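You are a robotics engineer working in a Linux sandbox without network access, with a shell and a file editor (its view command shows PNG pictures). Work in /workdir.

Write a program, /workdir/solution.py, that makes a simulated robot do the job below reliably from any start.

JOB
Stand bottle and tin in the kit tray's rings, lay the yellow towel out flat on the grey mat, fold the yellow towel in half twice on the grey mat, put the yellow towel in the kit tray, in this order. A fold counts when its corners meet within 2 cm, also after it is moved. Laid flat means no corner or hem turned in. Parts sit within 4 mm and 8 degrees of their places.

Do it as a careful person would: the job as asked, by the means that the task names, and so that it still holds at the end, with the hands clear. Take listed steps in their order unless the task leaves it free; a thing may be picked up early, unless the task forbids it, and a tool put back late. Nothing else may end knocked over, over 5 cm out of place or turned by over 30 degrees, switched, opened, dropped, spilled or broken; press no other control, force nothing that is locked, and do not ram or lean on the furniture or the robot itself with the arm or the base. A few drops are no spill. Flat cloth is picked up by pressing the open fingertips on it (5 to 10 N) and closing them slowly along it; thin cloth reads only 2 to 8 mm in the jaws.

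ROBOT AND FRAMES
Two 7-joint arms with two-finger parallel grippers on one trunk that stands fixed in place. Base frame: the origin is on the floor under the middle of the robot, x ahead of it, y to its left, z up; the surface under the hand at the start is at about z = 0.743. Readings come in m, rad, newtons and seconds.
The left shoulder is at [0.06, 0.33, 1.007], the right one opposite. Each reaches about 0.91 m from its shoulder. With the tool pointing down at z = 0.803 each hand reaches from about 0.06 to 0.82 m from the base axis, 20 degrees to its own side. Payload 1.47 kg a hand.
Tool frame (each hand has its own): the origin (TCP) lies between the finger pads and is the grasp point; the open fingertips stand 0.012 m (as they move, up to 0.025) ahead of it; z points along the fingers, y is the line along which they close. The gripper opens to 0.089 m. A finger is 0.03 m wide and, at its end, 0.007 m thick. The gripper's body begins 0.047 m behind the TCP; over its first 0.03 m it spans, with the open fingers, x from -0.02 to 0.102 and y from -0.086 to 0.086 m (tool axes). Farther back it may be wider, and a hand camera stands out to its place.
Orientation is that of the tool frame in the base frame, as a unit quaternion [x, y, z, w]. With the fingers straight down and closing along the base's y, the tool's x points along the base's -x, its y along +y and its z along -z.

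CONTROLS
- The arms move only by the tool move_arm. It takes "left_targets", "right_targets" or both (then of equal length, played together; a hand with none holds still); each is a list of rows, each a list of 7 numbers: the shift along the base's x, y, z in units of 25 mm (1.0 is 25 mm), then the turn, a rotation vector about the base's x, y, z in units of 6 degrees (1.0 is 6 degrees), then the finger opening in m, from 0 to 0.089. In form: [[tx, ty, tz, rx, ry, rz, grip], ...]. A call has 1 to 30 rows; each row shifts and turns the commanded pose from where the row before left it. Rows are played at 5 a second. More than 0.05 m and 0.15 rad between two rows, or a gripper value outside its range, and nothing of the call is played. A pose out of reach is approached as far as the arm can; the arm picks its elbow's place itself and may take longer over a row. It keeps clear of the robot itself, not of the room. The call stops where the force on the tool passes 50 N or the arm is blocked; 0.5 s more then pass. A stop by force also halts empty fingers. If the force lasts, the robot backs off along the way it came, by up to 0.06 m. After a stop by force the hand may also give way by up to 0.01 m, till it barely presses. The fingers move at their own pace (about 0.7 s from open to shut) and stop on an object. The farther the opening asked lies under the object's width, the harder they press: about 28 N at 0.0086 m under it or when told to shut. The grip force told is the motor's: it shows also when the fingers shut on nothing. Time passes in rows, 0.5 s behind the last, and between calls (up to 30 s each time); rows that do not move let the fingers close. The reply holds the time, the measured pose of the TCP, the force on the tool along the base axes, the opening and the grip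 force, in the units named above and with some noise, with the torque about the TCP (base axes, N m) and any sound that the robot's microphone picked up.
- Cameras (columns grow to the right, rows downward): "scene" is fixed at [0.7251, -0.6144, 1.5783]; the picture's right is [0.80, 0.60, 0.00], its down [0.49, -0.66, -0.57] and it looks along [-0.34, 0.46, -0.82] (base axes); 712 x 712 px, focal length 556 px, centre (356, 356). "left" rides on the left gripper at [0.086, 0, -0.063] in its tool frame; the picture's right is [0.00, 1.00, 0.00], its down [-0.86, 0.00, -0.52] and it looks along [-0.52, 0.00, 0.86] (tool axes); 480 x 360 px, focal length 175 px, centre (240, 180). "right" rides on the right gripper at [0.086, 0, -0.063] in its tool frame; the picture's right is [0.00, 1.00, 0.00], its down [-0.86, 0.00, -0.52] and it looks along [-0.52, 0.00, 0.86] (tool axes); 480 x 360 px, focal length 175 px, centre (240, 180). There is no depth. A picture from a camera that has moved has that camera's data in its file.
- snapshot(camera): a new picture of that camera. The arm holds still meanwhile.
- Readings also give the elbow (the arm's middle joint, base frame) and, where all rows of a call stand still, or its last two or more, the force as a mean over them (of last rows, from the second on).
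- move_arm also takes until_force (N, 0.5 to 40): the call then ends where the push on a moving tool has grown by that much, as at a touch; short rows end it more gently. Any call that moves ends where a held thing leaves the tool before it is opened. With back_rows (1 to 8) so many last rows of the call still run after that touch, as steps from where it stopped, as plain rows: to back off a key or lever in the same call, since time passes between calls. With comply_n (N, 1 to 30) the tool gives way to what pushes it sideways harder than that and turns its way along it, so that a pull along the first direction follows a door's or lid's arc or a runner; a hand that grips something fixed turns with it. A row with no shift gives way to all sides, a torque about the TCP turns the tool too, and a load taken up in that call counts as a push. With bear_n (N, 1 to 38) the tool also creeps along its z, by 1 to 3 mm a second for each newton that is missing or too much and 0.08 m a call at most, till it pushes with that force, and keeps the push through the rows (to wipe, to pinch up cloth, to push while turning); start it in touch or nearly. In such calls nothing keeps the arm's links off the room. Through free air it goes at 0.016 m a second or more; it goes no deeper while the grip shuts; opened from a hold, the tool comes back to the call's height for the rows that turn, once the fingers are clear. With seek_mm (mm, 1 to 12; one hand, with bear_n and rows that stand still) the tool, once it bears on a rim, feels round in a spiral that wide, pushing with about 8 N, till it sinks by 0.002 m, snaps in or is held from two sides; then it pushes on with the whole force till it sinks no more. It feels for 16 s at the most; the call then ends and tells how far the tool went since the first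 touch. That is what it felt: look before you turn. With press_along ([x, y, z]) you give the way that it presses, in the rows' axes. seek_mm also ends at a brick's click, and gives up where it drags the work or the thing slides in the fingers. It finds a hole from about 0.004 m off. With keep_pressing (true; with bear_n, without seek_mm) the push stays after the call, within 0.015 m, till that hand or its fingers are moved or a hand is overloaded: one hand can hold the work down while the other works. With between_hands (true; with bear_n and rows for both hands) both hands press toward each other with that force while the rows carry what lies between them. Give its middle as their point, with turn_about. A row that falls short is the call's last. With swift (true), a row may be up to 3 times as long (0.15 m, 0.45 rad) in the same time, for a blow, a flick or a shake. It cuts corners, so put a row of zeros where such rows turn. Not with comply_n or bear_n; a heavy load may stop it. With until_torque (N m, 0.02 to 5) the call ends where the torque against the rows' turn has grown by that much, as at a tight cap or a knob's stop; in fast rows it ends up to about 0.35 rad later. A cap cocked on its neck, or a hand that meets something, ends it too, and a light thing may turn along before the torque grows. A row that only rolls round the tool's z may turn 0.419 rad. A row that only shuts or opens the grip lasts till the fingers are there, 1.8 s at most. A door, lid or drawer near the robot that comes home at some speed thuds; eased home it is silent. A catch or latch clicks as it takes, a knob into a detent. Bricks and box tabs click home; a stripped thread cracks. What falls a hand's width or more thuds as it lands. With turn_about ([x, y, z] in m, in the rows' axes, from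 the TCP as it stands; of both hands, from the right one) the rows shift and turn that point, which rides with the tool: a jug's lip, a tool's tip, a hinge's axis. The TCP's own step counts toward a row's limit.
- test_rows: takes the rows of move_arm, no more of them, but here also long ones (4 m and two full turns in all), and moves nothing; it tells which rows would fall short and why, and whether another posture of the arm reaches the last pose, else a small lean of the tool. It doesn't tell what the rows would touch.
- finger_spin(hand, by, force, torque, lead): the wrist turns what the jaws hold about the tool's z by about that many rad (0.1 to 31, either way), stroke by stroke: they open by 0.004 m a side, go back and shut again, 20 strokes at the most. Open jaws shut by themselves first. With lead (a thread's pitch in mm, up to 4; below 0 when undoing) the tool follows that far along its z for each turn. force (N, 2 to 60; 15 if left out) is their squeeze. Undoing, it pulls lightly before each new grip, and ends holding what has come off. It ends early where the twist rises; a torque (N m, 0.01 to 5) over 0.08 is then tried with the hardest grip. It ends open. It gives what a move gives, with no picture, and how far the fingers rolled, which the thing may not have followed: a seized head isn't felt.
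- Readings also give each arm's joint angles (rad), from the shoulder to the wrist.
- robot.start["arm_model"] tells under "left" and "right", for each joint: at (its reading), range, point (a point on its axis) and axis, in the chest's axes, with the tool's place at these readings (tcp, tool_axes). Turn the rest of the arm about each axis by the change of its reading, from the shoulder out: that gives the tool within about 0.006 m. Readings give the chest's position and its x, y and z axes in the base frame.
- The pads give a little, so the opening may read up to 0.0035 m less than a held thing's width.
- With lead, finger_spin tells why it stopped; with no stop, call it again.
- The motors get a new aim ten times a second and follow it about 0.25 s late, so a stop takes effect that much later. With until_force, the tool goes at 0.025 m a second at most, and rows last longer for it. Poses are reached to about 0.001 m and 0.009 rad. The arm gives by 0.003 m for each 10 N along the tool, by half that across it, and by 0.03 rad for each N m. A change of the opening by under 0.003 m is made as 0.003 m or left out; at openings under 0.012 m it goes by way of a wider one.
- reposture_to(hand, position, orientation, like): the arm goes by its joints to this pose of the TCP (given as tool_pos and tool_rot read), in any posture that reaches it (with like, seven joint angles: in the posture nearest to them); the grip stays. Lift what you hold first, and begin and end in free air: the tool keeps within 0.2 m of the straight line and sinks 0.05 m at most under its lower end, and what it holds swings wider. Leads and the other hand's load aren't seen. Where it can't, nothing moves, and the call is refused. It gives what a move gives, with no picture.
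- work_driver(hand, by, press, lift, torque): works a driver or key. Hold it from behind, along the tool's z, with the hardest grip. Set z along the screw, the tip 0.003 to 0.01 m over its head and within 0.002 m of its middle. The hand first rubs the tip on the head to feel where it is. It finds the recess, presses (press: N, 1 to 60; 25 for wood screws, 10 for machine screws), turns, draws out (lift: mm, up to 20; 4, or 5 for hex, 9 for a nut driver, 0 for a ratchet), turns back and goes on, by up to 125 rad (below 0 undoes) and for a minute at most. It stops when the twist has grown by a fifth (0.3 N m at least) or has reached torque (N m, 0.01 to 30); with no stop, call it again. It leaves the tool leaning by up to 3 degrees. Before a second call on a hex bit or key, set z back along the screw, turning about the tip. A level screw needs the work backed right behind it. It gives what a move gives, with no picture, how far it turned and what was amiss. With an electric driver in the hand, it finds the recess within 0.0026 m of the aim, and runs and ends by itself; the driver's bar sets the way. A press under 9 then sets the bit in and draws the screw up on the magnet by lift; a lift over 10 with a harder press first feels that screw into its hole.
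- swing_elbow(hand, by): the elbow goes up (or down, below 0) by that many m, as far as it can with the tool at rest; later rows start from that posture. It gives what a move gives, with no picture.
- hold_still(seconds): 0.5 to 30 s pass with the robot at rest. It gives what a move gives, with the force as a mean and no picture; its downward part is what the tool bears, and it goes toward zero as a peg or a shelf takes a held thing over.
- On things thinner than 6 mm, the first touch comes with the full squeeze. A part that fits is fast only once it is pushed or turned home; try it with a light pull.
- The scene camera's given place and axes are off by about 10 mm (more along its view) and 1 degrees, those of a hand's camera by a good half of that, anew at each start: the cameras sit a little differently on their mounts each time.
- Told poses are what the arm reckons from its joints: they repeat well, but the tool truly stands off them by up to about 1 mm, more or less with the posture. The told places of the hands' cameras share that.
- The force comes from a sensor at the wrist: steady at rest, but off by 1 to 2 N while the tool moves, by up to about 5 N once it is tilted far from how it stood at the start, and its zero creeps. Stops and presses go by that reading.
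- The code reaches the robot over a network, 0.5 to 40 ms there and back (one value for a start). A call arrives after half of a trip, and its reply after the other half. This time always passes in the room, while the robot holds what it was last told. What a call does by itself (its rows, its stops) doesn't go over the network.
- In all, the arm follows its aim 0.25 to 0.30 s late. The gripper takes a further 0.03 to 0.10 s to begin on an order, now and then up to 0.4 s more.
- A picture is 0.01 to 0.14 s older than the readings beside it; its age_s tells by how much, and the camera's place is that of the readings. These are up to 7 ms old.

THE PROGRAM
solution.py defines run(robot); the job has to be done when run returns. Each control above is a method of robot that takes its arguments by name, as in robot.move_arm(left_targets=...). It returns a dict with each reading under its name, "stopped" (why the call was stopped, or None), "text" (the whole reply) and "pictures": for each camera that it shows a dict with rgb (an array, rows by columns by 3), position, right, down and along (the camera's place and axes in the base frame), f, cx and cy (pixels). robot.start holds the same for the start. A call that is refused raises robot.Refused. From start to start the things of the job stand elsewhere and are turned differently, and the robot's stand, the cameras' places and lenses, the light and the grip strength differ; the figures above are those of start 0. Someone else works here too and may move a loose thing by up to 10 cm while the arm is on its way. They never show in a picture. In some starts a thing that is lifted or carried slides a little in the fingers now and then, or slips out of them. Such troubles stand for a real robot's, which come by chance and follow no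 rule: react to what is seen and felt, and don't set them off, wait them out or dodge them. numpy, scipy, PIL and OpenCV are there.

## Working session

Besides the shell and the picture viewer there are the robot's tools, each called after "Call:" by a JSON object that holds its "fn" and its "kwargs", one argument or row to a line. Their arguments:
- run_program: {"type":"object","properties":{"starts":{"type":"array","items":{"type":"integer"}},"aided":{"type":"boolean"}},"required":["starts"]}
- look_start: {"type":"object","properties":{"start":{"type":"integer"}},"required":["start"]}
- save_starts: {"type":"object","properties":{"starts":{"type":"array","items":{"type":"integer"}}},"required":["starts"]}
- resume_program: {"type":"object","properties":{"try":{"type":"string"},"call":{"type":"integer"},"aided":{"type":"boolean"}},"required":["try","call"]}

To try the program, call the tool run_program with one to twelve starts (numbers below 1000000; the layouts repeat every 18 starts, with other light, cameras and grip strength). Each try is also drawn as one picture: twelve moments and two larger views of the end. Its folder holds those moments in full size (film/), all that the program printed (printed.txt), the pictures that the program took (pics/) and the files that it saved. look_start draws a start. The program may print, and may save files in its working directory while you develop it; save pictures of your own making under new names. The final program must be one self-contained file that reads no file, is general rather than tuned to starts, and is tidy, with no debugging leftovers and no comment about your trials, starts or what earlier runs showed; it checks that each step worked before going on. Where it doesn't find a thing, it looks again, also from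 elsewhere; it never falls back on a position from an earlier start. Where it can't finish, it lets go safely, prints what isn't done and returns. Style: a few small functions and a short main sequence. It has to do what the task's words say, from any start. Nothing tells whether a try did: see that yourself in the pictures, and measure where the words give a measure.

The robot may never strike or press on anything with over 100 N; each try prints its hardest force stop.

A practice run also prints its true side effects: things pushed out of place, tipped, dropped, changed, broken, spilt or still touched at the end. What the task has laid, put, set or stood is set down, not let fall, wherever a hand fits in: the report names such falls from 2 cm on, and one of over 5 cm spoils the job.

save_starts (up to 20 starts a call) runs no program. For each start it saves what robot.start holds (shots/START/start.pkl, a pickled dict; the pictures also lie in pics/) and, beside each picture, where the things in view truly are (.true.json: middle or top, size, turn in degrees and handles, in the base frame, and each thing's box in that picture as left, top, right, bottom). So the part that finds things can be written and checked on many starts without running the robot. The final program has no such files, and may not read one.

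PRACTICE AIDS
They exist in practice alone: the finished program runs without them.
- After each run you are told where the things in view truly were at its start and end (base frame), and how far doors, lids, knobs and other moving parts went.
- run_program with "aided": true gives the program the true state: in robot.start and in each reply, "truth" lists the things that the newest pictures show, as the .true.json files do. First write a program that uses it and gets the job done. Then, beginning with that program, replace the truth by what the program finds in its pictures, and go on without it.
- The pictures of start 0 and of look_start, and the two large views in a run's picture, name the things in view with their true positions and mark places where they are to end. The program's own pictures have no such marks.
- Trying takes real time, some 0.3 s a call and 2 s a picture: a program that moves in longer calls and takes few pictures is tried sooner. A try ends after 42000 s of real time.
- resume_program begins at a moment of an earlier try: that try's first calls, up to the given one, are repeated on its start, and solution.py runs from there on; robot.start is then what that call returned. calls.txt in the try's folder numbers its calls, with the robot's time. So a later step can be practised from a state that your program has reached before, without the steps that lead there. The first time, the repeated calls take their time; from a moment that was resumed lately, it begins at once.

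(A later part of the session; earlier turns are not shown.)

```bash
cd /workdir && cat src/e_towel.py
```

```text
# ---------------------------------------------------------------- holding the towel

def leaning(yaw, lean):
    """The yaw, pitch and roll that swing the fingertips by the lean along the base's x and y."""
    return yaw, *np.dot(lean, heading([yaw, yaw + 90]))


def tips_at(xy, z, angles, grip=None):
    return pose(np.array([*xy, z]) - turned(*angles).apply([0, 0, TIP]), *angles, grip)


def tips(hand, xy, z, yaw, grip=None, lean=(0, 0), way=None):
    """The waypoint that puts the fingertips at a place. Where the arm is too short for it, the hand leans
    further, along the given way or else away from its shoulder."""
    out = np.asarray(xy) - SHOULDER[hand][:2]
    way = unit(out) if way is None else way * np.sign(way @ out)
    for more in range(0, 50, 2):
        angles = leaning(yaw, lean + more * way)
        if reaches(hand, [*xy, z], turned(*angles)):
            break
    return tips_at(xy, z, angles, grip)


def shifted(rig, hand, xy=(0, 0), z=0.0, grip=None):
    return pose(rig.pos(hand) + [*xy, z], grip=grip)


def has_cloth(rig, hands, layers=1):
    return all(rig.gap(h) > 0.0022 * layers - 0.0012 for h in hands)


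def bearing_down(rig, ways, push, **options):
    return rig.move(ways, bear_n=push, press_along=[0, 0, -1], **options)


def touch_down(rig, spots, grip):
    """Presses both fingertips of each hand on the cloth. spots: hand -> (place, yaw)."""
    def at(z):
        return {h: [tips(h, xy, z, yaw, grip, way=heading(yaw))] for h, (xy, yaw) in spots.items()}

    if not rig.move(at(0.785), step=0.03):
        return False
    rig.move(at(0.747), until_force=6)
    bearing_down(rig, {h: [pose()] * 4 for h in spots}, 7)
    return True


def shutting(opening):
    return [pose(grip=g) for g in (*np.linspace(opening, 0.013, 4)[1:], 0, 0)]


def pinch(rig, spots, opening=0.04):
    """Presses the open fingertips on the cloth and shuts them slowly; True if all the hands hold it."""
    for width in (opening, opening + 0.012):
        if not touch_down(rig, spots, width):
            return False
        bearing_down(rig, {h: shutting(width) for h in spots}, 7)
        log("pinch", [(h, rig.gap(h)) for h in spots])
        spots = {h: spot for h, spot in spots.items() if not has_cloth(rig, [h])}
        if not spots:
            return True
        rig.move({h: [shifted(rig, h, z=0.04)] for h in spots})
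    return False


def withdraw(rig, *hands):
    """Opens the jaws a little and lifts the hands off the cloth."""
    rig.move({h: [pose(grip=0.03), shifted(rig, h, z=0.12)] for h in hands}, step=0.02)


class Hold:
    """Both hands holding the cloth, on a line that runs from the right hand to the left one."""

    def __init__(self, rig, splay=0):
        left, right = ((rig.pos(h) + rig.rot(h).apply([0, 0, TIP]))[:2] for h in HANDS)
        self.rig, self.splay = rig, splay
        self.middle, self.height, self.width = (left + right) / 2, MAT_Z, np.linalg.norm(left - right)
        self.line = nearest_turn(bearing(left - right), 90)
        self.yaws = {h: 180 * round((rig.state(h)[3] - self.line) / 180) for h in HANDS}

    def carry(self, path, line=None, step=0.03):
        """Takes the middle of the line through places and heights."""
        self.line = self.line if line is None else line
        way, ways = heading(self.line + 90) if self.splay else None, {h: [] for h in HANDS}
        for self.middle, self.height in path:
            for h in HANDS:
                out = SIDE[h] * heading(self.line)
                ways[h].append(tips(h, self.middle + out * self.width / 2, self.height, self.yaws[h] + self.line,
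                                    lean=-self.splay * out, way=way))
        self.rig.move(ways, step=step)

    def pull_taut(self):
        def tension():
            return (self.rig.force("right") - self.rig.force("left"))[:2] @ heading(self.line) / 2

        slack = tension()
        while self.width < 0.36 and tension() < slack + 1.0 and has_cloth(self.rig, HANDS):
            self.width += 0.006
            self.carry([(self.middle, self.height)])
        log("taut", self.width, tension() - slack)
        self.width -= 0.004

    def drape(self, end, way, line, run):
        """Lifts the cloth till it hangs doubled, and draws it out on the mat with the fold leading.
        True if the hands held it to the end."""
        path = ((run, 0.17), (run - 0.02, 0.125), (run - 0.10, 0.06), (run - 0.15, 0.028), (0.02, 0.02), (0, 0.01))
        path = [(end - way * back, MAT_Z + height) for back, height in path]
        self.carry([(self.middle, 0.83), (self.middle, path[0][1])])
        self.carry(path[:1], line)
        log("gaps", self.rig.gap("left"), self.rig.gap("right"))
        self.carry(path[1:], step=0.025)
        log("gaps", self.rig.gap("left"), self.rig.gap("right"))
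        return has_cloth(self.rig, HANDS)


# ---------------------------------------------------------------- laying the towel flat

def choose_corners(line, corners, crumpled):
    """The two neighbouring corners that are most surely true ones and can be reached, as hand -> (corner, its two hems),
    and whether they will lead away from the robot (1) or toward it (-1). The hem on the crumpled side is shunned."""
    choices = []
    for a in corners:
        for b in corners:
            hem, span = (b.run - a.run) % (len(line) * 0.001), np.linalg.norm(a.xy - b.xy)
            for first, second in (HANDS, HANDS[::-1]):
                choice = {first: (a.xy, *a.arms), second: (b.xy, *b.arms[::-1])}
                askew = abs(nearest_turn(bearing(choice["left"][0] - choice["right"][0]), 90) - 90)
                far = max(distance(h, choice[h][0]) for h in HANDS)
                if span > 0.1 and hem < len(line) * 0.0005 and askew < 110 and far < 0.74:
                    forward = 1 if first == "right" else -1
                    doubt = a.doubt + b.doubt + abs(hem - 0.28) / 0.04 + askew / 90 + 4 * (forward == crumpled) - forward / 4
                    choices.append((doubt, choice, forward))
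    return min(choices, key=lambda choice: choice[0], default=(0, None, 0))[1:]


def corner_again(rig, hand, corner, hem, side):
    """Looks anew at a corner that may have been moved; gives it with its two hems."""
    view = rig.look(hand)
    line, _ = outline_in(view, corner, MAT_Z)
    near = [] if line is None else [c for c in corners_of(view, line, MAT_Z) if np.linalg.norm(c.xy - corner) < 0.09]
    if not near:
        return corner, hem, side
    best = min(near, key=lambda c: c.doubt + np.linalg.norm(c.xy - corner) / 0.02)
    log("again", best.xy - corner, best.doubt)
    return best.xy, *best.arms[::1 if hem @ across(side) < 0 else -1]


def take_corners(rig, table, choice):
    """Pinches one corner, draws it away to make room, and pinches the other. Gives the hold, or None."""
    chord = nearest_turn(bearing(choice["left"][0] - choice["right"][0]), 90)
    first, second = HANDS if chord < 90 else HANDS[::-1]
    yaw, apart = chord + 180 * (first == "left"), SIDE[first] * heading(chord)

    def spot(corner, hem, side):
        place = corner + 0.014 * hem + 0.033 * side
        place += table.axes[:, 0] * max(0, TABLE_EDGE + 0.015 - table.local(place)[0])
        return place, yaw + np.clip(nearest_turn(bearing(across(side)) - chord, 0, 180), -40, 40)

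    (place, turn), (other, _) = spot(*choice[first]), spot(*choice[second])
    room = max(0, 0.225 - np.linalg.norm(place - other))
    waiting = np.maximum(other - (room + 0.04) * apart, [0.22, -1])
    rig.fly_both({first: tips(first, place, 0.88, turn, OPEN), second: tips(second, waiting, 0.88, yaw, OPEN)})
    if not pinch(rig, {first: (place, turn)}, 0.042):
        return None
    place = place + room * apart
    rig.go(first, tips(first, place, 0.775, yaw), step=0.02)
    rig.go(second, tips(second, choice[second][0] - 0.01 * apart, 0.86, yaw))
    other, turn = spot(*corner_again(rig, second, *choice[second]))
    room = 0.21 - np.linalg.norm(place - other)
    if room > 0:
        rig.go(first, tips(first, place + room * apart, 0.775, yaw), step=0.02)
    return Hold(rig) if pinch(rig, {second: (other, turn)}, 0.042) else None


def shake_out(rig, table, choice, forward):
    """Takes the towel by two corners, lets it hang and draws it out over the mat; True if it was taken.
    The held hem ends tucked under."""
    hold = take_corners(rig, table, choice)
    if hold:
        path = ((-0.17, 0.294), (-0.15, 0.252), (0.03, 0.072), (0.105, 0.052), (0.145, 0.024), (0.17, 0.01))
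        hold.carry([(hold.middle, 0.86), (hold.middle, 1.03)])
        hold.carry([(table.at(-0.08 * forward, 0), 1.04)], table.turn + 90)
        hold.pull_taut()
        hold.carry([(table.at(ahead * forward, 0), MAT_Z + height) for ahead, height in path], step=0.025)
    withdraw(rig, *HANDS)
    return hold is not None


def pull_out(rig, table, line):
    """Takes the towel with one hand near its far left end, clear of the tray's walls and the table's edge,
    lets it hang and lays it across the mat."""
    grid = Plan(line.mean(0), 0.4, 0.005).xy.reshape(-1, 2)
    inside = [cv2.pointPolygonTest(np.float32(line), tuple(xy), True) for xy in grid]
    walls = abs(np.abs(grid - table.tray[:2]).max(1) - TRAY_SIZE / 2) - 0.015
    room = np.min([inside, walls, table.local(grid)[:, 0] - TABLE_EDGE], 0)
    place = grid[np.argmax(np.minimum(room, 0.028) + 0.01 * grid.sum(1))]
    hand = "left" if table.local(place)[1] > 0.1 else "right"
    side = SIDE[hand]
    yaw = outward(hand, place) - 150 * side
    rig.park(OTHER[hand])
    rig.fly(hand, tips(hand, place, 0.9, yaw, OPEN))
    if pinch(rig, {hand: (place, yaw)}):
        path = ((0.13, 1.08), (0.13, 1.02), (0.10, 0.97), (-0.05, 0.81), (-0.13, 0.76))
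        rig.go(hand, tips(hand, place, 1.08, yaw), step=0.03)
        rig.go(hand, *[tips(hand, table.at(0, left * side), z, 15 * side) for left, z in path], step=0.03)
    withdraw(rig, hand)


def rub(rig, strokes, way, grip=0.013):
    """Presses the fingertips on the cloth and draws it along. strokes: hand -> (start, end).
    Leaning fingers would dig in, so a hand that pushes toward the end of its reach presses further back."""
    for hand, (start, end) in strokes.items():
        if way @ (end - SHOULDER[hand][:2]) > 0:
            strokes[hand] = np.array([start, end]) - way * max(0, 1.15 * (distance(hand, end) - UPRIGHT))
    angles = {h: tips(h, max(ends, key=lambda xy: distance(h, xy)), 0.83,
                      nearest_turn(bearing(way) + 90, 180 + 90 * SIDE[h], 180))[3:6] for h, ends in strokes.items()}

    def at(z):
        return {h: tips_at(start, z, angles[h], grip) for h, (start, _) in strokes.items()}

    rig.fly_both(at(0.83))
    rig.move({h: [p] for h, p in at(0.765).items()}, step=0.03)
    rig.move({h: [p] for h, p in at(0.745).items()}, until_force=5)
    bearing_down(rig, {h: [pose()] * 4 for h in strokes}, 6)
    bearing_down(rig, {h: [shifted(rig, h, end - start)] for h, (start, end) in strokes.items()}, 6, step=0.01)
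    rig.move({h: [shifted(rig, h, z=0.09)] for h in strokes}, step=0.03)


def draw_along(rig, table, sheet, forward, hem):
    """Draws the towel by the corners of its far (1) or near (-1) hem till that is so far from the mat's middle.
    This unrolls the other hem."""
    left, right = sheet.corners[[2, 1] if forward > 0 else [3, 0]]
    way, along = forward * table.axes[:, 0], unit(left - right)
    half = min(np.linalg.norm(left - right) + 0.02, TOWEL) / 2
    rub(rig, {h: (corner - SIDE[h] * 0.024 * along - 0.018 * way, table.at(forward * (hem - 0.018), SIDE[h] * (half - 0.024)))
              for h, corner in zip(HANDS, (left, right))}, way)


def brush_corner(rig, sheet, k):
    """Sweeps outward just above a corner, which turns back a tip that is folded over."""
    hand, out = "left" if k > 1 else "right", unit(sheet.corners[k] - sheet.middle)
    start, yaw = sheet.corners[k] - 0.045 * out, nearest_turn(bearing(out) + 90, 180 * SIDE[hand], 180)
    angles = tips(hand, sheet.corners[k], 0.80, yaw)[3:6]
    rig.park(OTHER[hand])
    rig.fly(hand, tips_at(start, 0.80, angles, 0))
    rig.go(hand, tips_at(start, 0.76, angles), step=0.02)
    rig.go(hand, tips_at(start, 0.74, angles), until_force=2, step=0.004)
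    rig.go(hand, shifted(rig, hand, z=0.003))
    rig.go(hand, shifted(rig, hand, 0.045 * out), until_force=5, step=0.005)
    rig.rise(hand, 0.83)


def unroll_corner(rig, sheet, k):
    """Draws the towel away from a corner whose tip is folded under, pressing just inside that tip."""
    way = unit(sheet.middle - sheet.corners[k])
    starts = sheet.corners[k] + 0.022 * way, sheet.corners[k - 2] - 0.04 * way
    rub(rig, {h: (start, start + 0.03 * way) for h, start in zip(HANDS[::1 if k > 1 else -1], starts)}, way, 0)


def touch_up(rig, table, sheet, turn):
    """Draws the open towel back onto the mat, or else works on its bluntest corner."""
    if not lies_on_mat(table, sheet):
        log("CENTRE")
        draw_along(rig, table, sheet, 1 if table.local(sheet.middle)[0] < 0 else -1, TOWEL / 2)
    else:
        log("CORNER", turn)
        (unroll_corner if turn % 2 else brush_corner)(rig, sheet, sheet.blunt.argmax())


def lies_on_mat(table, sheet):
    return np.abs(table.local(sheet.corners)).max() < MAT_SIZE / 2 + 0.002


def spread(rig, table, near, crumpled):
    """Shakes the towel out and strokes it till it lies flat on the mat; gives its sides."""
    shaken, misses, touches = False, 0, 0
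    while rig.now["time_s"] < PATIENCE:
        view, line = see_towel(rig, table, near)
        mark(rig, "seen")
        sheet, near = Sheet(line), table.middle
        log("flat?", sheet.sides, sheet.flaw, (sheet.blunt * 1000).astype(int), table.local(sheet.middle), bearing(sheet.far - sheet.near))
        square = sheet.sides.min() > TOWEL - 0.009 and sheet.flaw < 0.02
        placed = lies_on_mat(table, sheet) and sheet.blunt.max() < 0.03
        if square and placed and sheet.flaw < 0.012:
            return sheet
        reached = crumpled > 0 or distance("left", table.at(0.13, 0.125)) < UPRIGHT
        if shaken and reached and sheet.size[0] > 0.235 and sheet.size[1] > 0.26 and sheet.flaw < 0.03:
            log("STROKE")
            draw_along(rig, table, sheet, -crumpled, 0.17)
            shaken = False
        elif square and not placed and touches < 5:
            touch_up(rig, table, sheet, touches)
            touches += 1
        else:
            choice, forward = choose_corners(line, corners_of(view, line, MAT_Z), crumpled)
            if choice is None or misses == 2 or table.local(line)[:, 1].min() < -0.23 or is_neat(sheet, (2, 2), 0.025):
                log("PULL")
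                pull_out(rig, table, line)
                shaken, misses, crumpled = False, 0, 1
            else:
                log("SHAKE", [choice[h][0] for h in HANDS], forward)
                shaken, crumpled = shake_out(rig, table, choice, forward), forward
                misses, touches = 0 if shaken else misses + 1, 0
    raise Trouble("the towel could not be laid flat and folded in time")


# ---------------------------------------------------------------- folding and packing the towel

def fold_across(rig, table, sheet):
    """Lifts the flat towel by both ends of its middle line, so that it hangs doubled, and lays it down beside the tray."""
    line = bearing(sheet.left - sheet.right)
    spots = {h: (end - SIDE[h] * 0.014 * heading(line), line + 180 * (h == "left"))
             for h, end in zip(HANDS, (sheet.left, sheet.right))}
    fold = np.clip(max(table.tray[0] + TOWEL / 4, 0.47) - table.middle[0], 0, 0.12)
    rig.fly_both({h: tips(h, xy, 0.88, yaw, 0.04) for h, (xy, yaw) in spots.items()})
    held = pinch(rig, spots) and Hold(rig).drape(table.at(fold, 0), table.axes[:, 0], table.turn + 90, 0.18)
    withdraw(rig, *HANDS)
    return held


def hem_at(view, place, inward):
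    """Where the towel's edge is, near a place."""
    places = place + np.linspace(-0.01, 0.01, 5)[:, None] * across(inward)
    offsets = edges(view, places, -inward[None], MAT_Z + 0.002, 0.01, yellowness)
    return place - inward * np.median(np.nan_to_num(offsets))


def fold_along(rig, table, sheet):
    """Lifts the doubled towel by its middle line. A pinch takes only the layer that it touches, so the left hand
    first pushes the upper hem back a little and then tips its fingers' corners onto the lower one."""
    way, opening = across(unit(sheet.right - sheet.left)), 0.034

    def corner_at(hand, xy, z, lean):
        inward, (back, up) = SIDE[hand] * way, 0.0125 * heading(lean)
        return tips(hand, xy + back * inward, z + up, bearing(way) + 180 * (hand == "right"), opening, lean * inward, across(way))

    def touch(hand, xy, lean):
        rig.go(hand, corner_at(hand, xy, 0.76, lean), step=0.02)
        rig.go(hand, corner_at(hand, xy, 0.74, lean), until_force=3, step=0.004)

    rig.fly_both({"left": corner_at("left", sheet.near - 0.01 * way, 0.80, 0),
                  "right": corner_at("right", sheet.far + 0.03 * way, 0.84, 10)})
    hem = hem_at(rig.look("left"), sheet.near, way)
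    corner = hem - 0.007 * way
    touch("left", corner, 0)
    for _ in range(3):
        short = (hem - corner) @ way + 0.0045
        log("short", short)
        if short < 0.001:
            break
        bearing_down(rig, {"left": [pose(), shifted(rig, "left", short * way)]}, 4, step=0.004)
        corner = (rig.pos("left") + rig.rot("left").apply([0.0125, 0, TIP]))[:2]
        hem = hem_at(rig.look("left"), corner, way)
    bearing_down(rig, {"left": [corner_at("left", corner, rig.pos("left")[2] - TIP - 0.001, 20)]}, 4, step=0.015, turn=4)
    rig.go("right", corner_at("right", sheet.far + 0.005 * way, 0.79, 10))
    touch("right", hem_at(rig.look("right"), sheet.far, -way), 10)
    bearing_down(rig, {h: [pose()] * 3 + shutting(opening) for h in HANDS}, 7)
    log("pinch", rig.gap("left"), rig.gap("right"))
    rig.look("left"); rig.look("right")  #D
    end = table.at(table.local(sheet.middle)[0], -0.10)
    held = has_cloth(rig, HANDS, 2) and Hold(rig, 10).drape(end, -table.axes[:, 1], table.turn + 180, 0.24)
    withdraw(rig, *HANDS)
    return held


def nip(rig, fold, way):
    """Takes a small bite of a fold with the right hand, since a large one would shift the layers. The finger
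    on the towel stays where it is while the other one closes in. Gives the place of the bite, or None."""
    yaw, lean, opening = bearing(way) + 90, 6 * way, 0.025
    for _ in range(3):
        rig.fly("right", tips("right", fold, 0.82, yaw, opening, lean))
        fold = hem_at(rig.look("right"), fold, way)
        inner = fold + BITE * way
        rig.go("right", tips("right", inner - way * opening / 2, 0.77, yaw, lean=lean), step=0.02)
        rig.go("right", tips("right", inner - way * opening / 2, 0.742, yaw, lean=lean), until_force=2, step=0.004)
        rig.go("right", *[shifted(rig, "right", way * (opening - p[6]) / 2, 0, p[6]) for p in shutting(opening)])
        log("nip", rig.gap("right"), rig.pos("right"))
        rig.look("right")  #D
        if has_cloth(rig, ["right"], 2):
            return inner
        withdraw(rig, "right")
    return None


def drag_to_tray(rig, table, sheet):
    """Draws the towel by its second fold over the tray's wall, so that it never hangs free."""
    locate_tray(rig, table)
    way, along = unit(sheet.left - sheet.right), heading(table.tray[2] + 90)
    start, end = nip(rig, sheet.right, way), table.in_tray(0, BITE - TOWEL / 4)
    if start is not None:
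        path = ((start - 0.01 * way, 0.77), (start - 0.05 * way, 0.795), (end + 0.17 * along, 0.795),
                (end + 0.05 * along, 0.79), (end + 0.02 * along, 0.765), (end, 0.753))
        rig.go("right", *[tips("right", xy, z, table.tray[2] + 180) for xy, z in path], step=0.02)
        withdraw(rig, "right")
    return start is not None


def pack_towel(rig, table):
    """Spreads, folds and packs the towel; after a step that went wrong, it is spread out again."""
    near, crumpled = table.at(-0.05, 0.3), 0
    while True:
        sheet = spread(rig, table, near, crumpled)
        for step, halves in ((fold_across, (2, 1)), (fold_along, (2, 2)), (drag_to_tray, (2, 2))):
            log("=====", step.__name__)
            held = step(rig, table, sheet)
            near = table.tray[:2] if step is drag_to_tray else table.at(-0.04, -0.01)
            sheet = Sheet(see_towel(rig, table, near, MAT_Z + 0.004, 0.3)[1])
            mark(rig, "RESULT")
            log("neat?", sheet.sides, sheet.flaw, held)
            if OPT.get("fail") == step.__name__: held = not OPT.pop("fail")  #D
            if not (held and is_neat(sheet, halves)):
                break
        else:
            if np.abs(sheet.corners - table.tray[:2]).max() < TRAY_SIZE / 2:
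                return
        near, crumpled = sheet.middle, 1


def set_down(rig):
    """Lowers what the hands still hold till it bears, and lets go."""
    hands = [h for h in HANDS if rig.grip[h] < rig.gap(h) - 0.001]
    if hands:
        rig.move({h: [pose([None, None, 0.77])] for h in hands}, until_force=4)
        rig.move({h: [pose(grip=OPEN), pose()] for h in hands})


def run(robot):
    rig = Rig(robot)
    dev_start(robot)  #D
    steps = {"bottle and tin are not both in their rings": stand_in_rings,
             "the towel is not spread, folded and packed": pack_towel}
    try:
        table = survey(rig)
        dev_prepare(rig, table)  #D
        for undone, step in list(steps.items()):
            step(rig, table)
            del steps[undone]
    except (Trouble, robot.Refused) as trouble:
        log("TROUBLE", trouble)
        print(f"Stopped, as {trouble}:", "; ".join(steps))
        set_down(rig)
    for hand in HANDS:
        rig.park(hand)
```

```bash
cd /workdir && cat src/a_rig.py src/d_outline.py
```

```text
"""Packs a polishing kit: bottle and tin go into the tray's rings, then the towel is spread,
folded twice on the mat and laid in the tray. Lengths are in m, angles in degrees."""
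import re
from collections import namedtuple

import cv2
import numpy as np
from scipy import ndimage
from scipy.optimize import least_squares
from scipy.spatial import KDTree
from scipy.spatial.transform import Rotation
from scipy.stats import siegelslopes

HANDS = ("left", "right")
SIDE, OTHER = {"left": 1, "right": -1}, {"left": "right", "right": "left"}
SHOULDER = {"left": np.array([0.06, 0.33, 1.007]), "right": np.array([0.06, -0.33, 1.007])}
DOWN = Rotation.from_quat([0, 1, 0, 0])
OPEN, TIP = 0.089, 0.0245           # widest opening; fingertips ahead of the TCP when nearly shut
UPRIGHT = 0.71                      # how far from its shoulder a hand reaches the table without leaning
TABLE_Z, MAT_Z, MAT_SIZE = 0.740, 0.743, 0.36
TABLE_EDGE = -0.195                 # the table's near edge, from the mat's middle
TRAY_Z, WALL_Z, TRAY_SIZE = 0.744, 0.775, 0.225
CLEAR_Z = 0.790                     # a height at which things pass over the tray and its rings
PATIENCE = 1800                     # seconds after which the towel is not spread out again


class Trouble(Exception):
    """A step that could not be completed."""


# ---------------------------------------------------------------- moving

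def turned(yaw, pitch=0.0, roll=0.0):
    """Tool orientation. At yaw 0 the camera is on the robot's side of the fingers;
    a pitch below 0 swings the fingertips toward the camera's side."""
    return Rotation.from_euler("ZYX", [yaw, -pitch, roll], degrees=True) * DOWN


def pose(at=None, yaw=None, pitch=None, roll=None, grip=None):
    """A waypoint [x, y, z, yaw, pitch, roll, grip]; what is left out stays as it was."""
    return np.array([*([None] * 3 if at is None else at), yaw, pitch, roll, grip], float)


def heading(angle):
    return np.array([np.cos(np.radians(angle)), np.sin(np.radians(angle))])


def bearing(vector):
    return np.degrees(np.arctan2(vector[1], vector[0]))


def unit(vector):
    return np.asarray(vector) / np.linalg.norm(vector)


def nearest_turn(angle, to, period=360):
    return to + (angle - to + period / 2) % period - period / 2


def reaches(hand, point, rot):
    """Whether the wrist is within the arm's reach when the fingertips are at that point."""
    x, y, z = point - rot.apply([0, 0, 0.2715]) - SHOULDER[hand]
    return np.hypot(np.hypot(x, y) - 0.076, z) < 0.63


class Rig:
    """The two arms and their cameras."""

    def __init__(self, robot):
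        self.robot, self.now = robot, robot.start
        self.grip = {h: OPEN for h in HANDS}
        self.camera = {h: Camera(robot.start["pictures"][h], self.pos(h), self.rot(h)) for h in HANDS}

    def pos(self, hand):
        return np.array(self.now[hand + "_tool_pos"], float)

    def rot(self, hand):
        return Rotation.from_quat(self.now[hand + "_tool_rot"])

    def gap(self, hand):
        return self.now[hand + "_finger_gap"]

    def force(self, hand):
        return np.array(self.now[hand + "_wrist_force"], float)

    def state(self, hand):
        yaw, pitch, roll = (self.rot(hand) * DOWN.inv()).as_euler("ZYX", degrees=True)
        return pose(self.pos(hand), yaw, -pitch, roll, self.grip[hand])

    def rows(self, ways, step, turn):
        """Cuts each hand's waypoints into the rows of move_arm; also gives the pose after each row."""
        last = {h: self.state(h) for h in ways}
        rows, poses = {h: [] for h in ways}, {h: [] for h in ways}
        for points in zip(*ways.values()):
            goal = {h: np.where(np.isnan(p), last[h], p) for h, p in zip(ways, points)}
            for h in ways:
                goal[h][3] = nearest_turn(goal[h][3], last[h][3])
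            count = max(max(np.linalg.norm((goal[h] - last[h])[:3]) / step,
                            np.linalg.norm((goal[h] - last[h])[3:6]) / turn, 1) for h in ways)
            for h in ways:
                line = np.linspace(last[h], goal[h], int(np.ceil(count)) + 1)
                line[:, 6] = goal[h][6]
                for a, b in zip(line, line[1:]):
                    spin = (turned(*b[3:6]) * turned(*a[3:6]).inv()).as_rotvec(degrees=True)
                    rows[h].append(np.r_[(b - a)[:3] / 0.025, spin / 6, b[6]].tolist())
                    poses[h].append(b)
            last = goal
        return rows, poses

    def move(self, ways, step=0.04, turn=7.5, **options):
        """Moves the hands together through their waypoints; True if they arrive.
        Cloth that only settles in shut jaws is reported as lost, so that such a report does not end the move."""
        rows, poses = self.rows(ways, step, turn)
        goal = {h: poses[h][-1] for h in ways}
        for _ in range(6):
            self.now = self.robot.move_arm(**{h + "_targets": rows[h][:30] for h in ways}, **options)
            note(self)
            stopped = self.now["stopped"] or ""
            row = re.search(r"row (\d+)", stopped)
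            done = min(int(row[1]) if row else 30, *map(len, rows.values()))
            self.grip.update({h: poses[h][done - 1][6] for h in ways})
            if stopped and not ("left the tool" in stopped and max(self.grip[h] for h in ways) < 0.03):
                return False
            rows, poses = self.rows({h: poses[h][done:] for h in ways}, step * 1.2, turn * 1.1)
            if not any(rows.values()):
                break
        return all(np.linalg.norm(self.pos(h) - goal[h][:3]) < 0.012 for h in ways)

    def go(self, hand, *points, **options):
        return self.move({hand: points}, **options)

    def fly(self, hand, goal):
        """Goes through free air by the joints, into the plain elbow-up posture."""
        goal = np.where(np.isnan(goal), self.state(hand), goal)
        side, out = SIDE[hand], bearing(goal[:3] - SHOULDER[hand])
        goal[3] = nearest_turn(goal[3], out + 180 * side)
        like = np.radians([-side * out, 0, 0, 120, 0, 60, side * (goal[3] - out) - 180])
        try:
            self.now = self.robot.reposture_to(hand=hand, position=goal[:3].tolist(), like=like.tolist(),
                                               orientation=turned(*goal[3:6]).as_quat().tolist())
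        except self.robot.Refused as e:
            log("refused", hand, goal.round(2), e)
            pass
        return self.go(hand, goal)

    def fly_both(self, goals):
        """The hand that is over the middle of the table goes first, so that it is out of the other's way."""
        for hand in sorted(goals, key=lambda h: SIDE[h] * self.pos(h)[1]):
            self.fly(hand, goals[hand])

    def look(self, hand):
        return View(self.robot.snapshot(camera=hand)["pictures"][hand], self.camera[hand])

    def eye_pose(self, hand, eye, yaw, pitch):
        """The waypoint that brings the hand's camera to a place."""
        return pose(np.asarray(eye) - turned(yaw, pitch).apply(self.camera[hand].mount), yaw, pitch, 0, OPEN)

    def look_from(self, hand, eye, pitch=-12.0):
        self.fly(hand, self.eye_pose(hand, eye, 180 * SIDE[hand], pitch))
        return self.look(hand)

    def rise(self, hand, z=0.96):
        if self.pos(hand)[2] < z - 0.01:
            self.go(hand, pose([None, None, z]))

    def park(self, hand):
        aside = [0.45, 0.5 * SIDE[hand], 1.05]
        if np.linalg.norm(self.pos(hand) - aside) > 0.01:
            self.rise(hand)
            self.fly(hand, pose(aside, 180 * SIDE[hand], 0, 0, OPEN))


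# ---------------------------------------------------------------- the towel's outline

TOWEL, BITE = 0.298, 0.016          # the towel's side; how much of its fold is taken to move it
Corner = namedtuple("Corner", "xy run arms doubt")


def outline_in(view, near, z):
    """The towel's outline, anticlockwise in steps of 1 mm, and whether all of it is in sight; or None."""
    plan = Plan(near, 0.8, 0.001)
    colours = view.colours(plan.xy, z)
    mask = cv2.morphologyEx(np.uint8(has(yellowness, colours * [1.04, 1.04, 0.96])), cv2.MORPH_CLOSE, np.ones((3, 3)))
    rims = cv2.findContours(mask, cv2.RETR_EXTERNAL, cv2.CHAIN_APPROX_NONE)[0]
    rim = max(rims, key=cv2.contourArea, default=None)
    if rim is None or cv2.contourArea(rim) < 1500:
        return None, False
    cells = tuple(rim[:, 0, ::-1].T)
    whole = np.mean(ndimage.binary_dilation(np.isnan(colours[..., 0]), iterations=3, border_value=1)[cells]) < 0.005
    line = ndimage.gaussian_filter1d(plan.xy[cells], 1.5, axis=0, mode="wrap")
    run = np.cumsum(np.linalg.norm(line - np.roll(line, 1, 0), axis=1))
    line = np.stack([np.interp(np.arange(0, run[-1], 0.001), run, part, period=run[-1]) for part in line.T], 1)
    return line[::1 if cv2.contourArea(np.float32(line), True) > 0 else -1], whole


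def corners_of(view, line, z):
    """The pointed places of an outline. A true corner is square, has straight hems and lies smooth."""
    back, on = np.roll(line, 22, 0) - line, np.roll(line, -22, 0) - line
    angle, corners = (bearing(back.T) - bearing(on.T)) % 360, []
    for i in np.flatnonzero((angle < 145) & (angle == ndimage.minimum_filter1d(angle, 31, mode="wrap"))):
        hems = [line[(i + way * np.arange(5, 36)) % len(line)] for way in (1, -1)]
        arms = np.array([unit(hem[16:26].mean(0) - hem[:8].mean(0)) for hem in hems])
        bend = max(np.ptp(hem @ across(arm)) for hem, arm in zip(hems, arms))
        wedge = line[i] + np.moveaxis(np.mgrid[0.006:0.035:0.002, 0.006:0.035:0.002], 0, -1) @ arms
        shade = view.colours(wedge, z)[..., :2].sum(-1)
        rough = np.nan_to_num(np.std(shade) / np.mean(shade), nan=0.2)
        corners.append(Corner(line[i], i * 0.001, arms, abs(angle[i] - 95) / 12 + bend / 0.003 + rough / 0.08))
    return corners


class Sheet:
    """The four straight sides that fit an outline. Its corners run near right, far right, far left, near left.
    blunt: the length of outline within the last 5 mm of each corner. flaw: how far the outline strays from the sides."""

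    def __init__(self, line):
        centre, _, angle = cv2.minAreaRect(np.float32(line))
        axes = heading(nearest_turn(angle, 0, 90) + np.array([0, 90]))
        local = (line - centre) @ axes
        half, sides = np.abs(local).max(0), []
        for k, sign in ((0, -1), (1, -1), (0, 1), (1, 1)):
            spots = np.linspace(-0.8, 0.8, 33) * half[1 - k]
            reach = [(sign * local[abs(local[:, 1 - k] - spot) < 0.002, k]).max() for spot in spots]
            slope, offset = siegelslopes(reach, spots)
            sides.append([*(np.eye(2)[k] * sign - np.eye(2)[1 - k] * slope), offset])
        pairs = np.stack([sides, np.roll(sides, -1, 0)], 1)
        self.line = line
        self.corners = centre + np.linalg.solve(pairs[..., :2], pairs[..., 2:])[..., 0] @ axes.T
        self.middle = self.corners.mean(0)
        self.near, self.right, self.far, self.left = (self.corners + np.roll(self.corners, 1, 0)) / 2
        self.size = np.linalg.norm([self.far - self.near, self.left - self.right], axis=1)
        self.sides = np.linalg.norm(self.corners - np.roll(self.corners, 1, 0), axis=1)
        border = np.concatenate(np.linspace(self.corners, np.roll(self.corners, 1, 0), 60))
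        reach = line @ np.transpose([unit(corner - self.middle) for corner in self.corners])
        self.blunt = 0.001 * np.sum(reach > reach.max(0) - 0.005, 0)
        self.flaw = max(KDTree(line).query(border)[0].max(), KDTree(border).query(line)[0].max())


def is_neat(sheet, halves, slack=0.01):
    """Whether the outline is that of the towel halved so often each way, with no layer standing out."""
    return max(*np.abs(sheet.sides - TOWEL / np.tile(halves[::-1], 2)), sheet.flaw) < slack


def see_towel(rig, table, near, z=MAT_Z + 0.001, height=0.40):
    """Looks down on the towel, first where it is expected and then all over the table. Gives the view and outline."""
    places = [near] + [table.at(*place) for place in ((0, 0), (-0.05, 0.3), (-0.05, -0.3), (0.1, 0.45), (0.15, 0.15))]
    for place in places:
        for _ in range(3):
            hand = "left" if table.local(place)[1] > -0.04 else "right"
            rig.park(OTHER[hand])
            view = rig.look_from(hand, [place[0] - 0.02, place[1], z + height], -15)
            line, whole = outline_in(view, place, z)
            if line is None:
                break
            if whole:
                return view, line
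            place, height = (line.min(0) + line.max(0)) / 2, min(height + 0.05, 0.48)
        else:
            return view, line
    raise Trouble("the towel was not found")
```

```bash
cd /workdir && cat src/b_see.py
```

```text
# ---------------------------------------------------------------- seeing

class Camera:
    """A hand's camera: its place on the tool, the error of its told pose, and what the open fingers hide."""

    def __init__(self, picture, tcp, rot):
        self.mount = rot.inv().apply(picture["position"] - tcp)
        self.error, self.tint = np.zeros(6), np.ones(3, np.float32)
        self.clear = np.ones(np.shape(picture["rgb"])[:2], np.uint8)
        self.view, self.finger_ends = View(picture, self), tcp + rot.apply([[0.0125, y, 0.012] for y in (-0.0504, 0.0504)])
        finger = np.array([[x, y, z] for x in (-0.02, 0.02) for y, z in
                           ((0.036, 0.02), (0.060, 0.02), (0.072, -0.03), (0.03, -0.06), (0.09, -0.06))])
        body = np.array([[x, y, z] for x in (-0.02, 0.036) for y in (-0.09, 0.09) for z in (-0.047, -0.08)])
        for part in (finger, finger * [1, -1, 1], body):
            pixels = self.view.pixels(tcp + rot.apply(part)).clip(-5000, 5000)
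            cv2.fillConvexPoly(self.clear, cv2.convexHull(pixels.astype(np.int32)), 0)


class View:
    """One picture. The told camera pose is corrected by a shift and a turn in the camera's axes."""

    def __init__(self, picture, camera):
        self.picture, self.camera = picture, camera
        self.told = np.array([picture[k] for k in ("right", "down", "along")], float).T
        self.f, self.centre = picture["f"], np.array([picture["cx"], picture["cy"]]) - 0.5

    @property
    def rgb(self):
        return np.asarray(self.picture["rgb"], np.float32) / self.camera.tint

    @property
    def eye(self):
        return self.picture["position"] + self.told @ self.camera.error[:3]

    @property
    def axes(self):
        return self.told @ Rotation.from_rotvec(self.camera.error[3:]).as_matrix()

    def pixels(self, points):
        local = (np.asarray(points) - self.eye) @ self.axes
        return local[..., :2] / np.maximum(local[..., 2:], 1e-6) * self.f + self.centre

    def rays(self, pixels):
        flat = (np.asarray(pixels, float) - self.centre) / self.f
        return np.concatenate([flat, np.ones_like(flat[..., :1])], -1) @ self.axes.T

    def ground(self, pixels, z):
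        """Where the rays of these pixels meet the level z."""
        rays = self.rays(pixels)
        return (self.eye + rays * (z - self.eye[2]) / rays[..., 2:])[..., :2]

    def colours(self, xy, z):
        """The colours seen at a 2-d array of places on the level z; NaN where they are out of sight."""
        pixels = self.pixels(at_height(xy, z)).clip(-9, 9999).astype(np.float32)
        image = np.where(self.camera.clear[..., None] > 0, self.rgb, np.float32("nan"))
        return cv2.remap(image, pixels, None, cv2.INTER_LINEAR, borderValue=(np.nan,) * 3)


class Plan:
    """A square grid on the table, in which pictures are redrawn as seen from straight above."""

    def __init__(self, centre, size, cell):
        self.cell, self.origin = cell, np.asarray(centre) - size / 2
        self.xy = self.origin + np.moveaxis(np.indices((int(size / cell),) * 2), 0, -1) * cell

    def parts(self, mask):
        """The places of each connected part of a mask, the largest first."""
        labels, count = ndimage.label(mask)
        order = np.argsort(-np.bincount(labels.ravel(), minlength=count + 1)[1:])
        return [self.xy[labels == 1 + i] for i in order[:8]]


def at_height(xy, z):
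    xy = np.asarray(xy, float)
    return np.concatenate([xy, np.zeros_like(xy[..., :1]) + z], -1)


def across(vector):
    return np.stack([-vector[..., 1], vector[..., 0]], -1)


def table_colour(colours):
    """The colour of the table, which is the brightest large grey surface."""
    seen = colours[np.isfinite(colours[..., 0])]
    grey = seen[seen.min(1) > 0.65 * seen.max(1)]
    level = grey.sum(1)
    low, high = np.percentile(level, [80, 95])
    return grey[(level >= low) & (level <= high)].mean(0)


def darkness(colours):
    return -colours.mean(-1)


def redness(colours):
    r, g, b = np.moveaxis(colours, -1, 0)
    return r - g - 2 * np.maximum(g - b, 0)


def blueness(colours):
    return 1.6 * (colours[..., 2] - colours[..., 1])


def yellowness(colours):
    return colours[..., :2].min(-1) - colours[..., 2]


def has(tone, colours):
    return tone(colours) > 0.11 * (colours.sum(-1) + 60)


def edges(view, places, outward, z, reach, tone):
    """How far outside each place on an outline the tone falls off; NaN where there is no clear edge."""
    offsets = np.linspace(-1, 1, 41) * (reach + 0.003)
    colours = view.colours(places[:, None] + offsets[:, None] * outward[:, None], z)
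    fall = -np.gradient(ndimage.gaussian_filter1d(tone(colours), 1.0, axis=1), axis=1)
    fall = np.nan_to_num(fall * np.isfinite(fall).all(1, keepdims=True))
    peak = fall.max(1)
    weight = np.maximum(fall - 0.5 * peak[:, None], 0) * (abs(offsets - offsets[fall.argmax(1), None]) < 0.006)
    clear = peak > 0.4 * np.percentile(peak, 90)
    if tone is not yellowness:
        clear &= ~has(yellowness, colours).any(1)
    return np.where(clear, weight @ offsets / (weight.sum(1) + 1e-9), np.nan)


def find_mat(views):
    """The mat's rough middle and turn, as [x, y, angle]; takes the cameras' colour cast from the table."""
    plan = Plan([0.55, 0.0], 1.2, 0.004)
    mask = np.zeros(plan.xy.shape[:2], bool)
    for view in views:
        colours = view.colours(plan.xy, MAT_Z)
        table = table_colour(colours)
        view.camera.tint *= table / table.mean()
        r, g, b = np.moveaxis(colours / table, -1, 0)
        mask |= ndimage.binary_opening((g > 0.25) & (g < 0.7) & (b > 1.15 * r) & (b < 1.7 * r), iterations=3)
    for part in plan.parts(mask):
        centre, size, angle = cv2.minAreaRect(part.astype(np.float32))
        if np.abs(np.array(size) - MAT_SIZE).max() < 0.05:
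            return np.array([*centre, nearest_turn(angle, 0, 90)])
    return None


def find_finger_ends(camera, views):
    """The pixels at the ends of the two open fingers, which are dark in all of the camera's pictures."""
    light, ends = np.max([view.rgb.mean(-1) for view in views if view.camera is camera], 0), []
    for left, top in camera.view.pixels(camera.finger_ends).astype(int) - 40:
        window = light[top:top + 90, left:left + 80]
        dark = window < (np.percentile(window[-10:], 10) + np.median(window[:10])) / 2
        parts = ndimage.label(ndimage.binary_opening(dark))[0]
        rows, columns = np.nonzero(parts == np.bincount(parts[-1], minlength=2)[1:].argmax() + 1)
        ends.append([left + columns[rows < rows[3] + 5].mean(), top + rows[3] - 0.5])
    return np.array(ends)


def calibrate(views, mat):
    """Fits the mat's place and the cameras' errors to the mat's edges and the fingers' ends; gives the mat's place."""
    cameras = list(dict.fromkeys(view.camera for view in views))
    ends = [find_finger_ends(camera, views) for camera in cameras]
    likely = np.tile([0.006] * 3 + [0.01] * 3, len(cameras))

    def misfit(guess, seen):
        for camera, error in zip(cameras, guess[3:].reshape(-1, 6)):
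            camera.error = error
        gaps = [(view.ground(pixels, MAT_Z) - guess[:2]) @ heading(guess[2] + side) - MAT_SIZE / 2
                for view, side, pixels in seen]
        misses = [camera.view.pixels(camera.finger_ends) - pixels for camera, pixels in zip(cameras, ends)]
        return np.concatenate([*gaps, 0.0003 * np.repeat(misses, 60), 0.0005 * guess[3:] / likely]) * 1000

    guess = np.concatenate([mat, *[camera.error for camera in cameras]])
    for reach in (0.025, 0.010, 0.004):
        seen = []
        for side in (0, 90, 180, 270):
            out = heading(guess[2] + side)
            places = guess[:2] + MAT_SIZE * (out / 2 + np.linspace(-0.45, 0.45, 25)[:, None] * across(out))
            for view in views:
                if (view.eye[:2] - guess[:2]) @ out < MAT_SIZE / 2:
                    found = places + edges(view, places, out[None], MAT_Z, reach, darkness)[:, None] * out
                    seen.append((view, side, view.pixels(at_height(found[np.isfinite(found[:, 0])], MAT_Z))))
        guess = least_squares(misfit, guess, args=(seen,), loss="cauchy", f_scale=reach * 150,
                              x_scale=np.r_[0.01, 0.01, 1, likely]).x
    if np.median(np.abs(misfit(guess, seen))) > 1.0:
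        raise Trouble("the mat's edges do not agree between the pictures")
    return guess[:3]


def find_tray(view):
    """The tray's middle and turn, as [x, y, angle]; or None."""
    plan = Plan(view.eye[:2], 0.7, 0.002)
    colours = view.colours(plan.xy, WALL_Z)
    shade = colours / table_colour(colours)
    dark = (shade.mean(-1) < 0.5) & (shade[..., 2] - shade[..., 0] < 0.07)
    dark = ndimage.binary_fill_holes(ndimage.binary_opening(dark, iterations=2))
    for body in plan.parts(cv2.morphologyEx(np.uint8(dark), cv2.MORPH_OPEN, np.ones((45, 45)))):
        centre, size, angle = cv2.minAreaRect(body.astype(np.float32))
        if np.abs(np.array(size) - TRAY_SIZE).max() < 0.02:
            return np.array([*centre, nearest_turn(angle, 0, 90)])
    return None


def find_ring(view, thing, place):
    """Fits a thing's ring to the dark edges near a place. Gives its middle, or None."""
    spokes = heading(np.arange(0, 360, 6)).T
    shape = np.concatenate([at_height(thing.ring_radius * spokes, z) for z in (TABLE_Z, thing.rim)])
    level = shape[:, 2].mean()
    for reach in (0.012, 0.005, 0.002):
        cast = view.ground(view.pixels(shape + [*place, 0]), level)
        offsets = edges(view, cast[np.argmax(spokes @ cast.T, 1)], spokes, level, reach, darkness) * 1000
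        found = np.isfinite(offsets)
        if found.sum() < 20:
            return None
        fit = least_squares(lambda shift: spokes[found] @ shift - offsets[found], np.zeros(2),
                            loss="cauchy", f_scale=reach * 200)
        place = place + fit.x / 1000
    log("ring", place, np.mean(np.abs(fit.fun) < 1.0) * found.mean())
    return place if np.sum(np.abs(fit.fun) < 1.0) > 0.3 * len(spokes) else None


def patches(view, table, thing, level):
    """The middles of the patches of a thing's colour on the table, the largest first, if they lie at that level."""
    plan = Plan(view.eye[:2], 0.8, 0.001)
    mask = ndimage.binary_closing(has(thing.tone, view.colours(plan.xy, level)), iterations=2)
    boxes = [cv2.minAreaRect(np.float32(part)) for part in plan.parts(mask) if len(part) > thing.patch]
    return [np.array(centre) for centre, size, _ in boxes if max(size) < 2.2 * thing.width
            and table.local(view.ground(view.pixels([*centre, level]), TABLE_Z))[0] > TABLE_EDGE]


def find_thing(view, table, thing):
    """Where a thing is, or None; exact if it stands straight under the camera."""
    return next(iter(patches(view, table, thing, MAT_Z + thing.top)), None)


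def bottle_lying(view, table, place):
    """From above, a lying bottle shows both its red ends. Gives the place to hold it and the way to its cap, or None."""
    level = MAT_Z + BOTTLE.width * 0.6
    ends = patches(view, table, BOTTLE, level)[:2]
    if len(ends) < 2 or not 0.05 < np.linalg.norm(ends[0] - ends[1]) < 0.11:
        return None
    label = blueness(view.colours(np.linspace(*ends, 20)[None], level + 0.015))[0]
    foot, shoulder = ends if np.nanmean(label[10:]) > np.nanmean(label[:10]) else ends[::-1]
    return shoulder - 0.018 * unit(shoulder - foot), unit(shoulder - foot)


def tin_lying(view, table, place):
    """From above, a lying tin is oblong, with a seam near its lid and letters near its foot. Gives the place to hold
    it and the way to its lid, or None. A round one without letters is upside down; any way turns it onto its side."""
    plan = Plan(place, 0.09, 0.001)
    blue = has(blueness, view.colours(plan.xy, MAT_Z + TIN.top))
    body = ndimage.binary_fill_holes(blue)
    _, size, angle = cv2.minAreaRect(np.float32(plan.xy[ndimage.binary_opening(body, iterations=3)]))
    if min(size) > 0.0495:
        return None if np.sum(body & ~blue) > 90 else (place, heading(-90))
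    way = heading(angle + 90 * (size[1] < size[0]))
    side = view.colours(place + Plan([0, 0], 0.0371, 0.001).xy @ [way, across(way)], MAT_Z + 0.052)
    shade, letters = np.median(side.sum(-1), 1), np.sum(~has(blueness, side), 1)
    seam = ndimage.grey_closing(shade, 7) - shade
    log("  seam", seam[6:12].max(), seam[26:32].max(), letters[6:19].sum(), letters[19:32].sum())
    lid = way if seam[26:32].max() + letters[6:19].sum() > seam[6:12].max() + letters[19:32].sum() else -way
    return place + 0.008 * lid, lid


# hold, top (its widest rim as seen from above): heights over its foot. patch: the least area of its colour, in mm2.
# spot: where it waits on the mat. ring: its ring's place from the tray's middle. rim: the height of that ring's top.
Thing = namedtuple("Thing", "name width hold top tone patch lying spot ring ring_radius rim")
BOTTLE = Thing("bottle", 0.044, 0.074, 0.092, redness, 150, bottle_lying, (-0.08, -0.03), (0.1455, -0.045), 0.026, 0.779)
TIN = Thing("tin", 0.055, 0.030, 0.039, blueness, 900, tin_lying, (0.09, 0.03), (0.1455, 0.055), 0.0325, 0.756)
```

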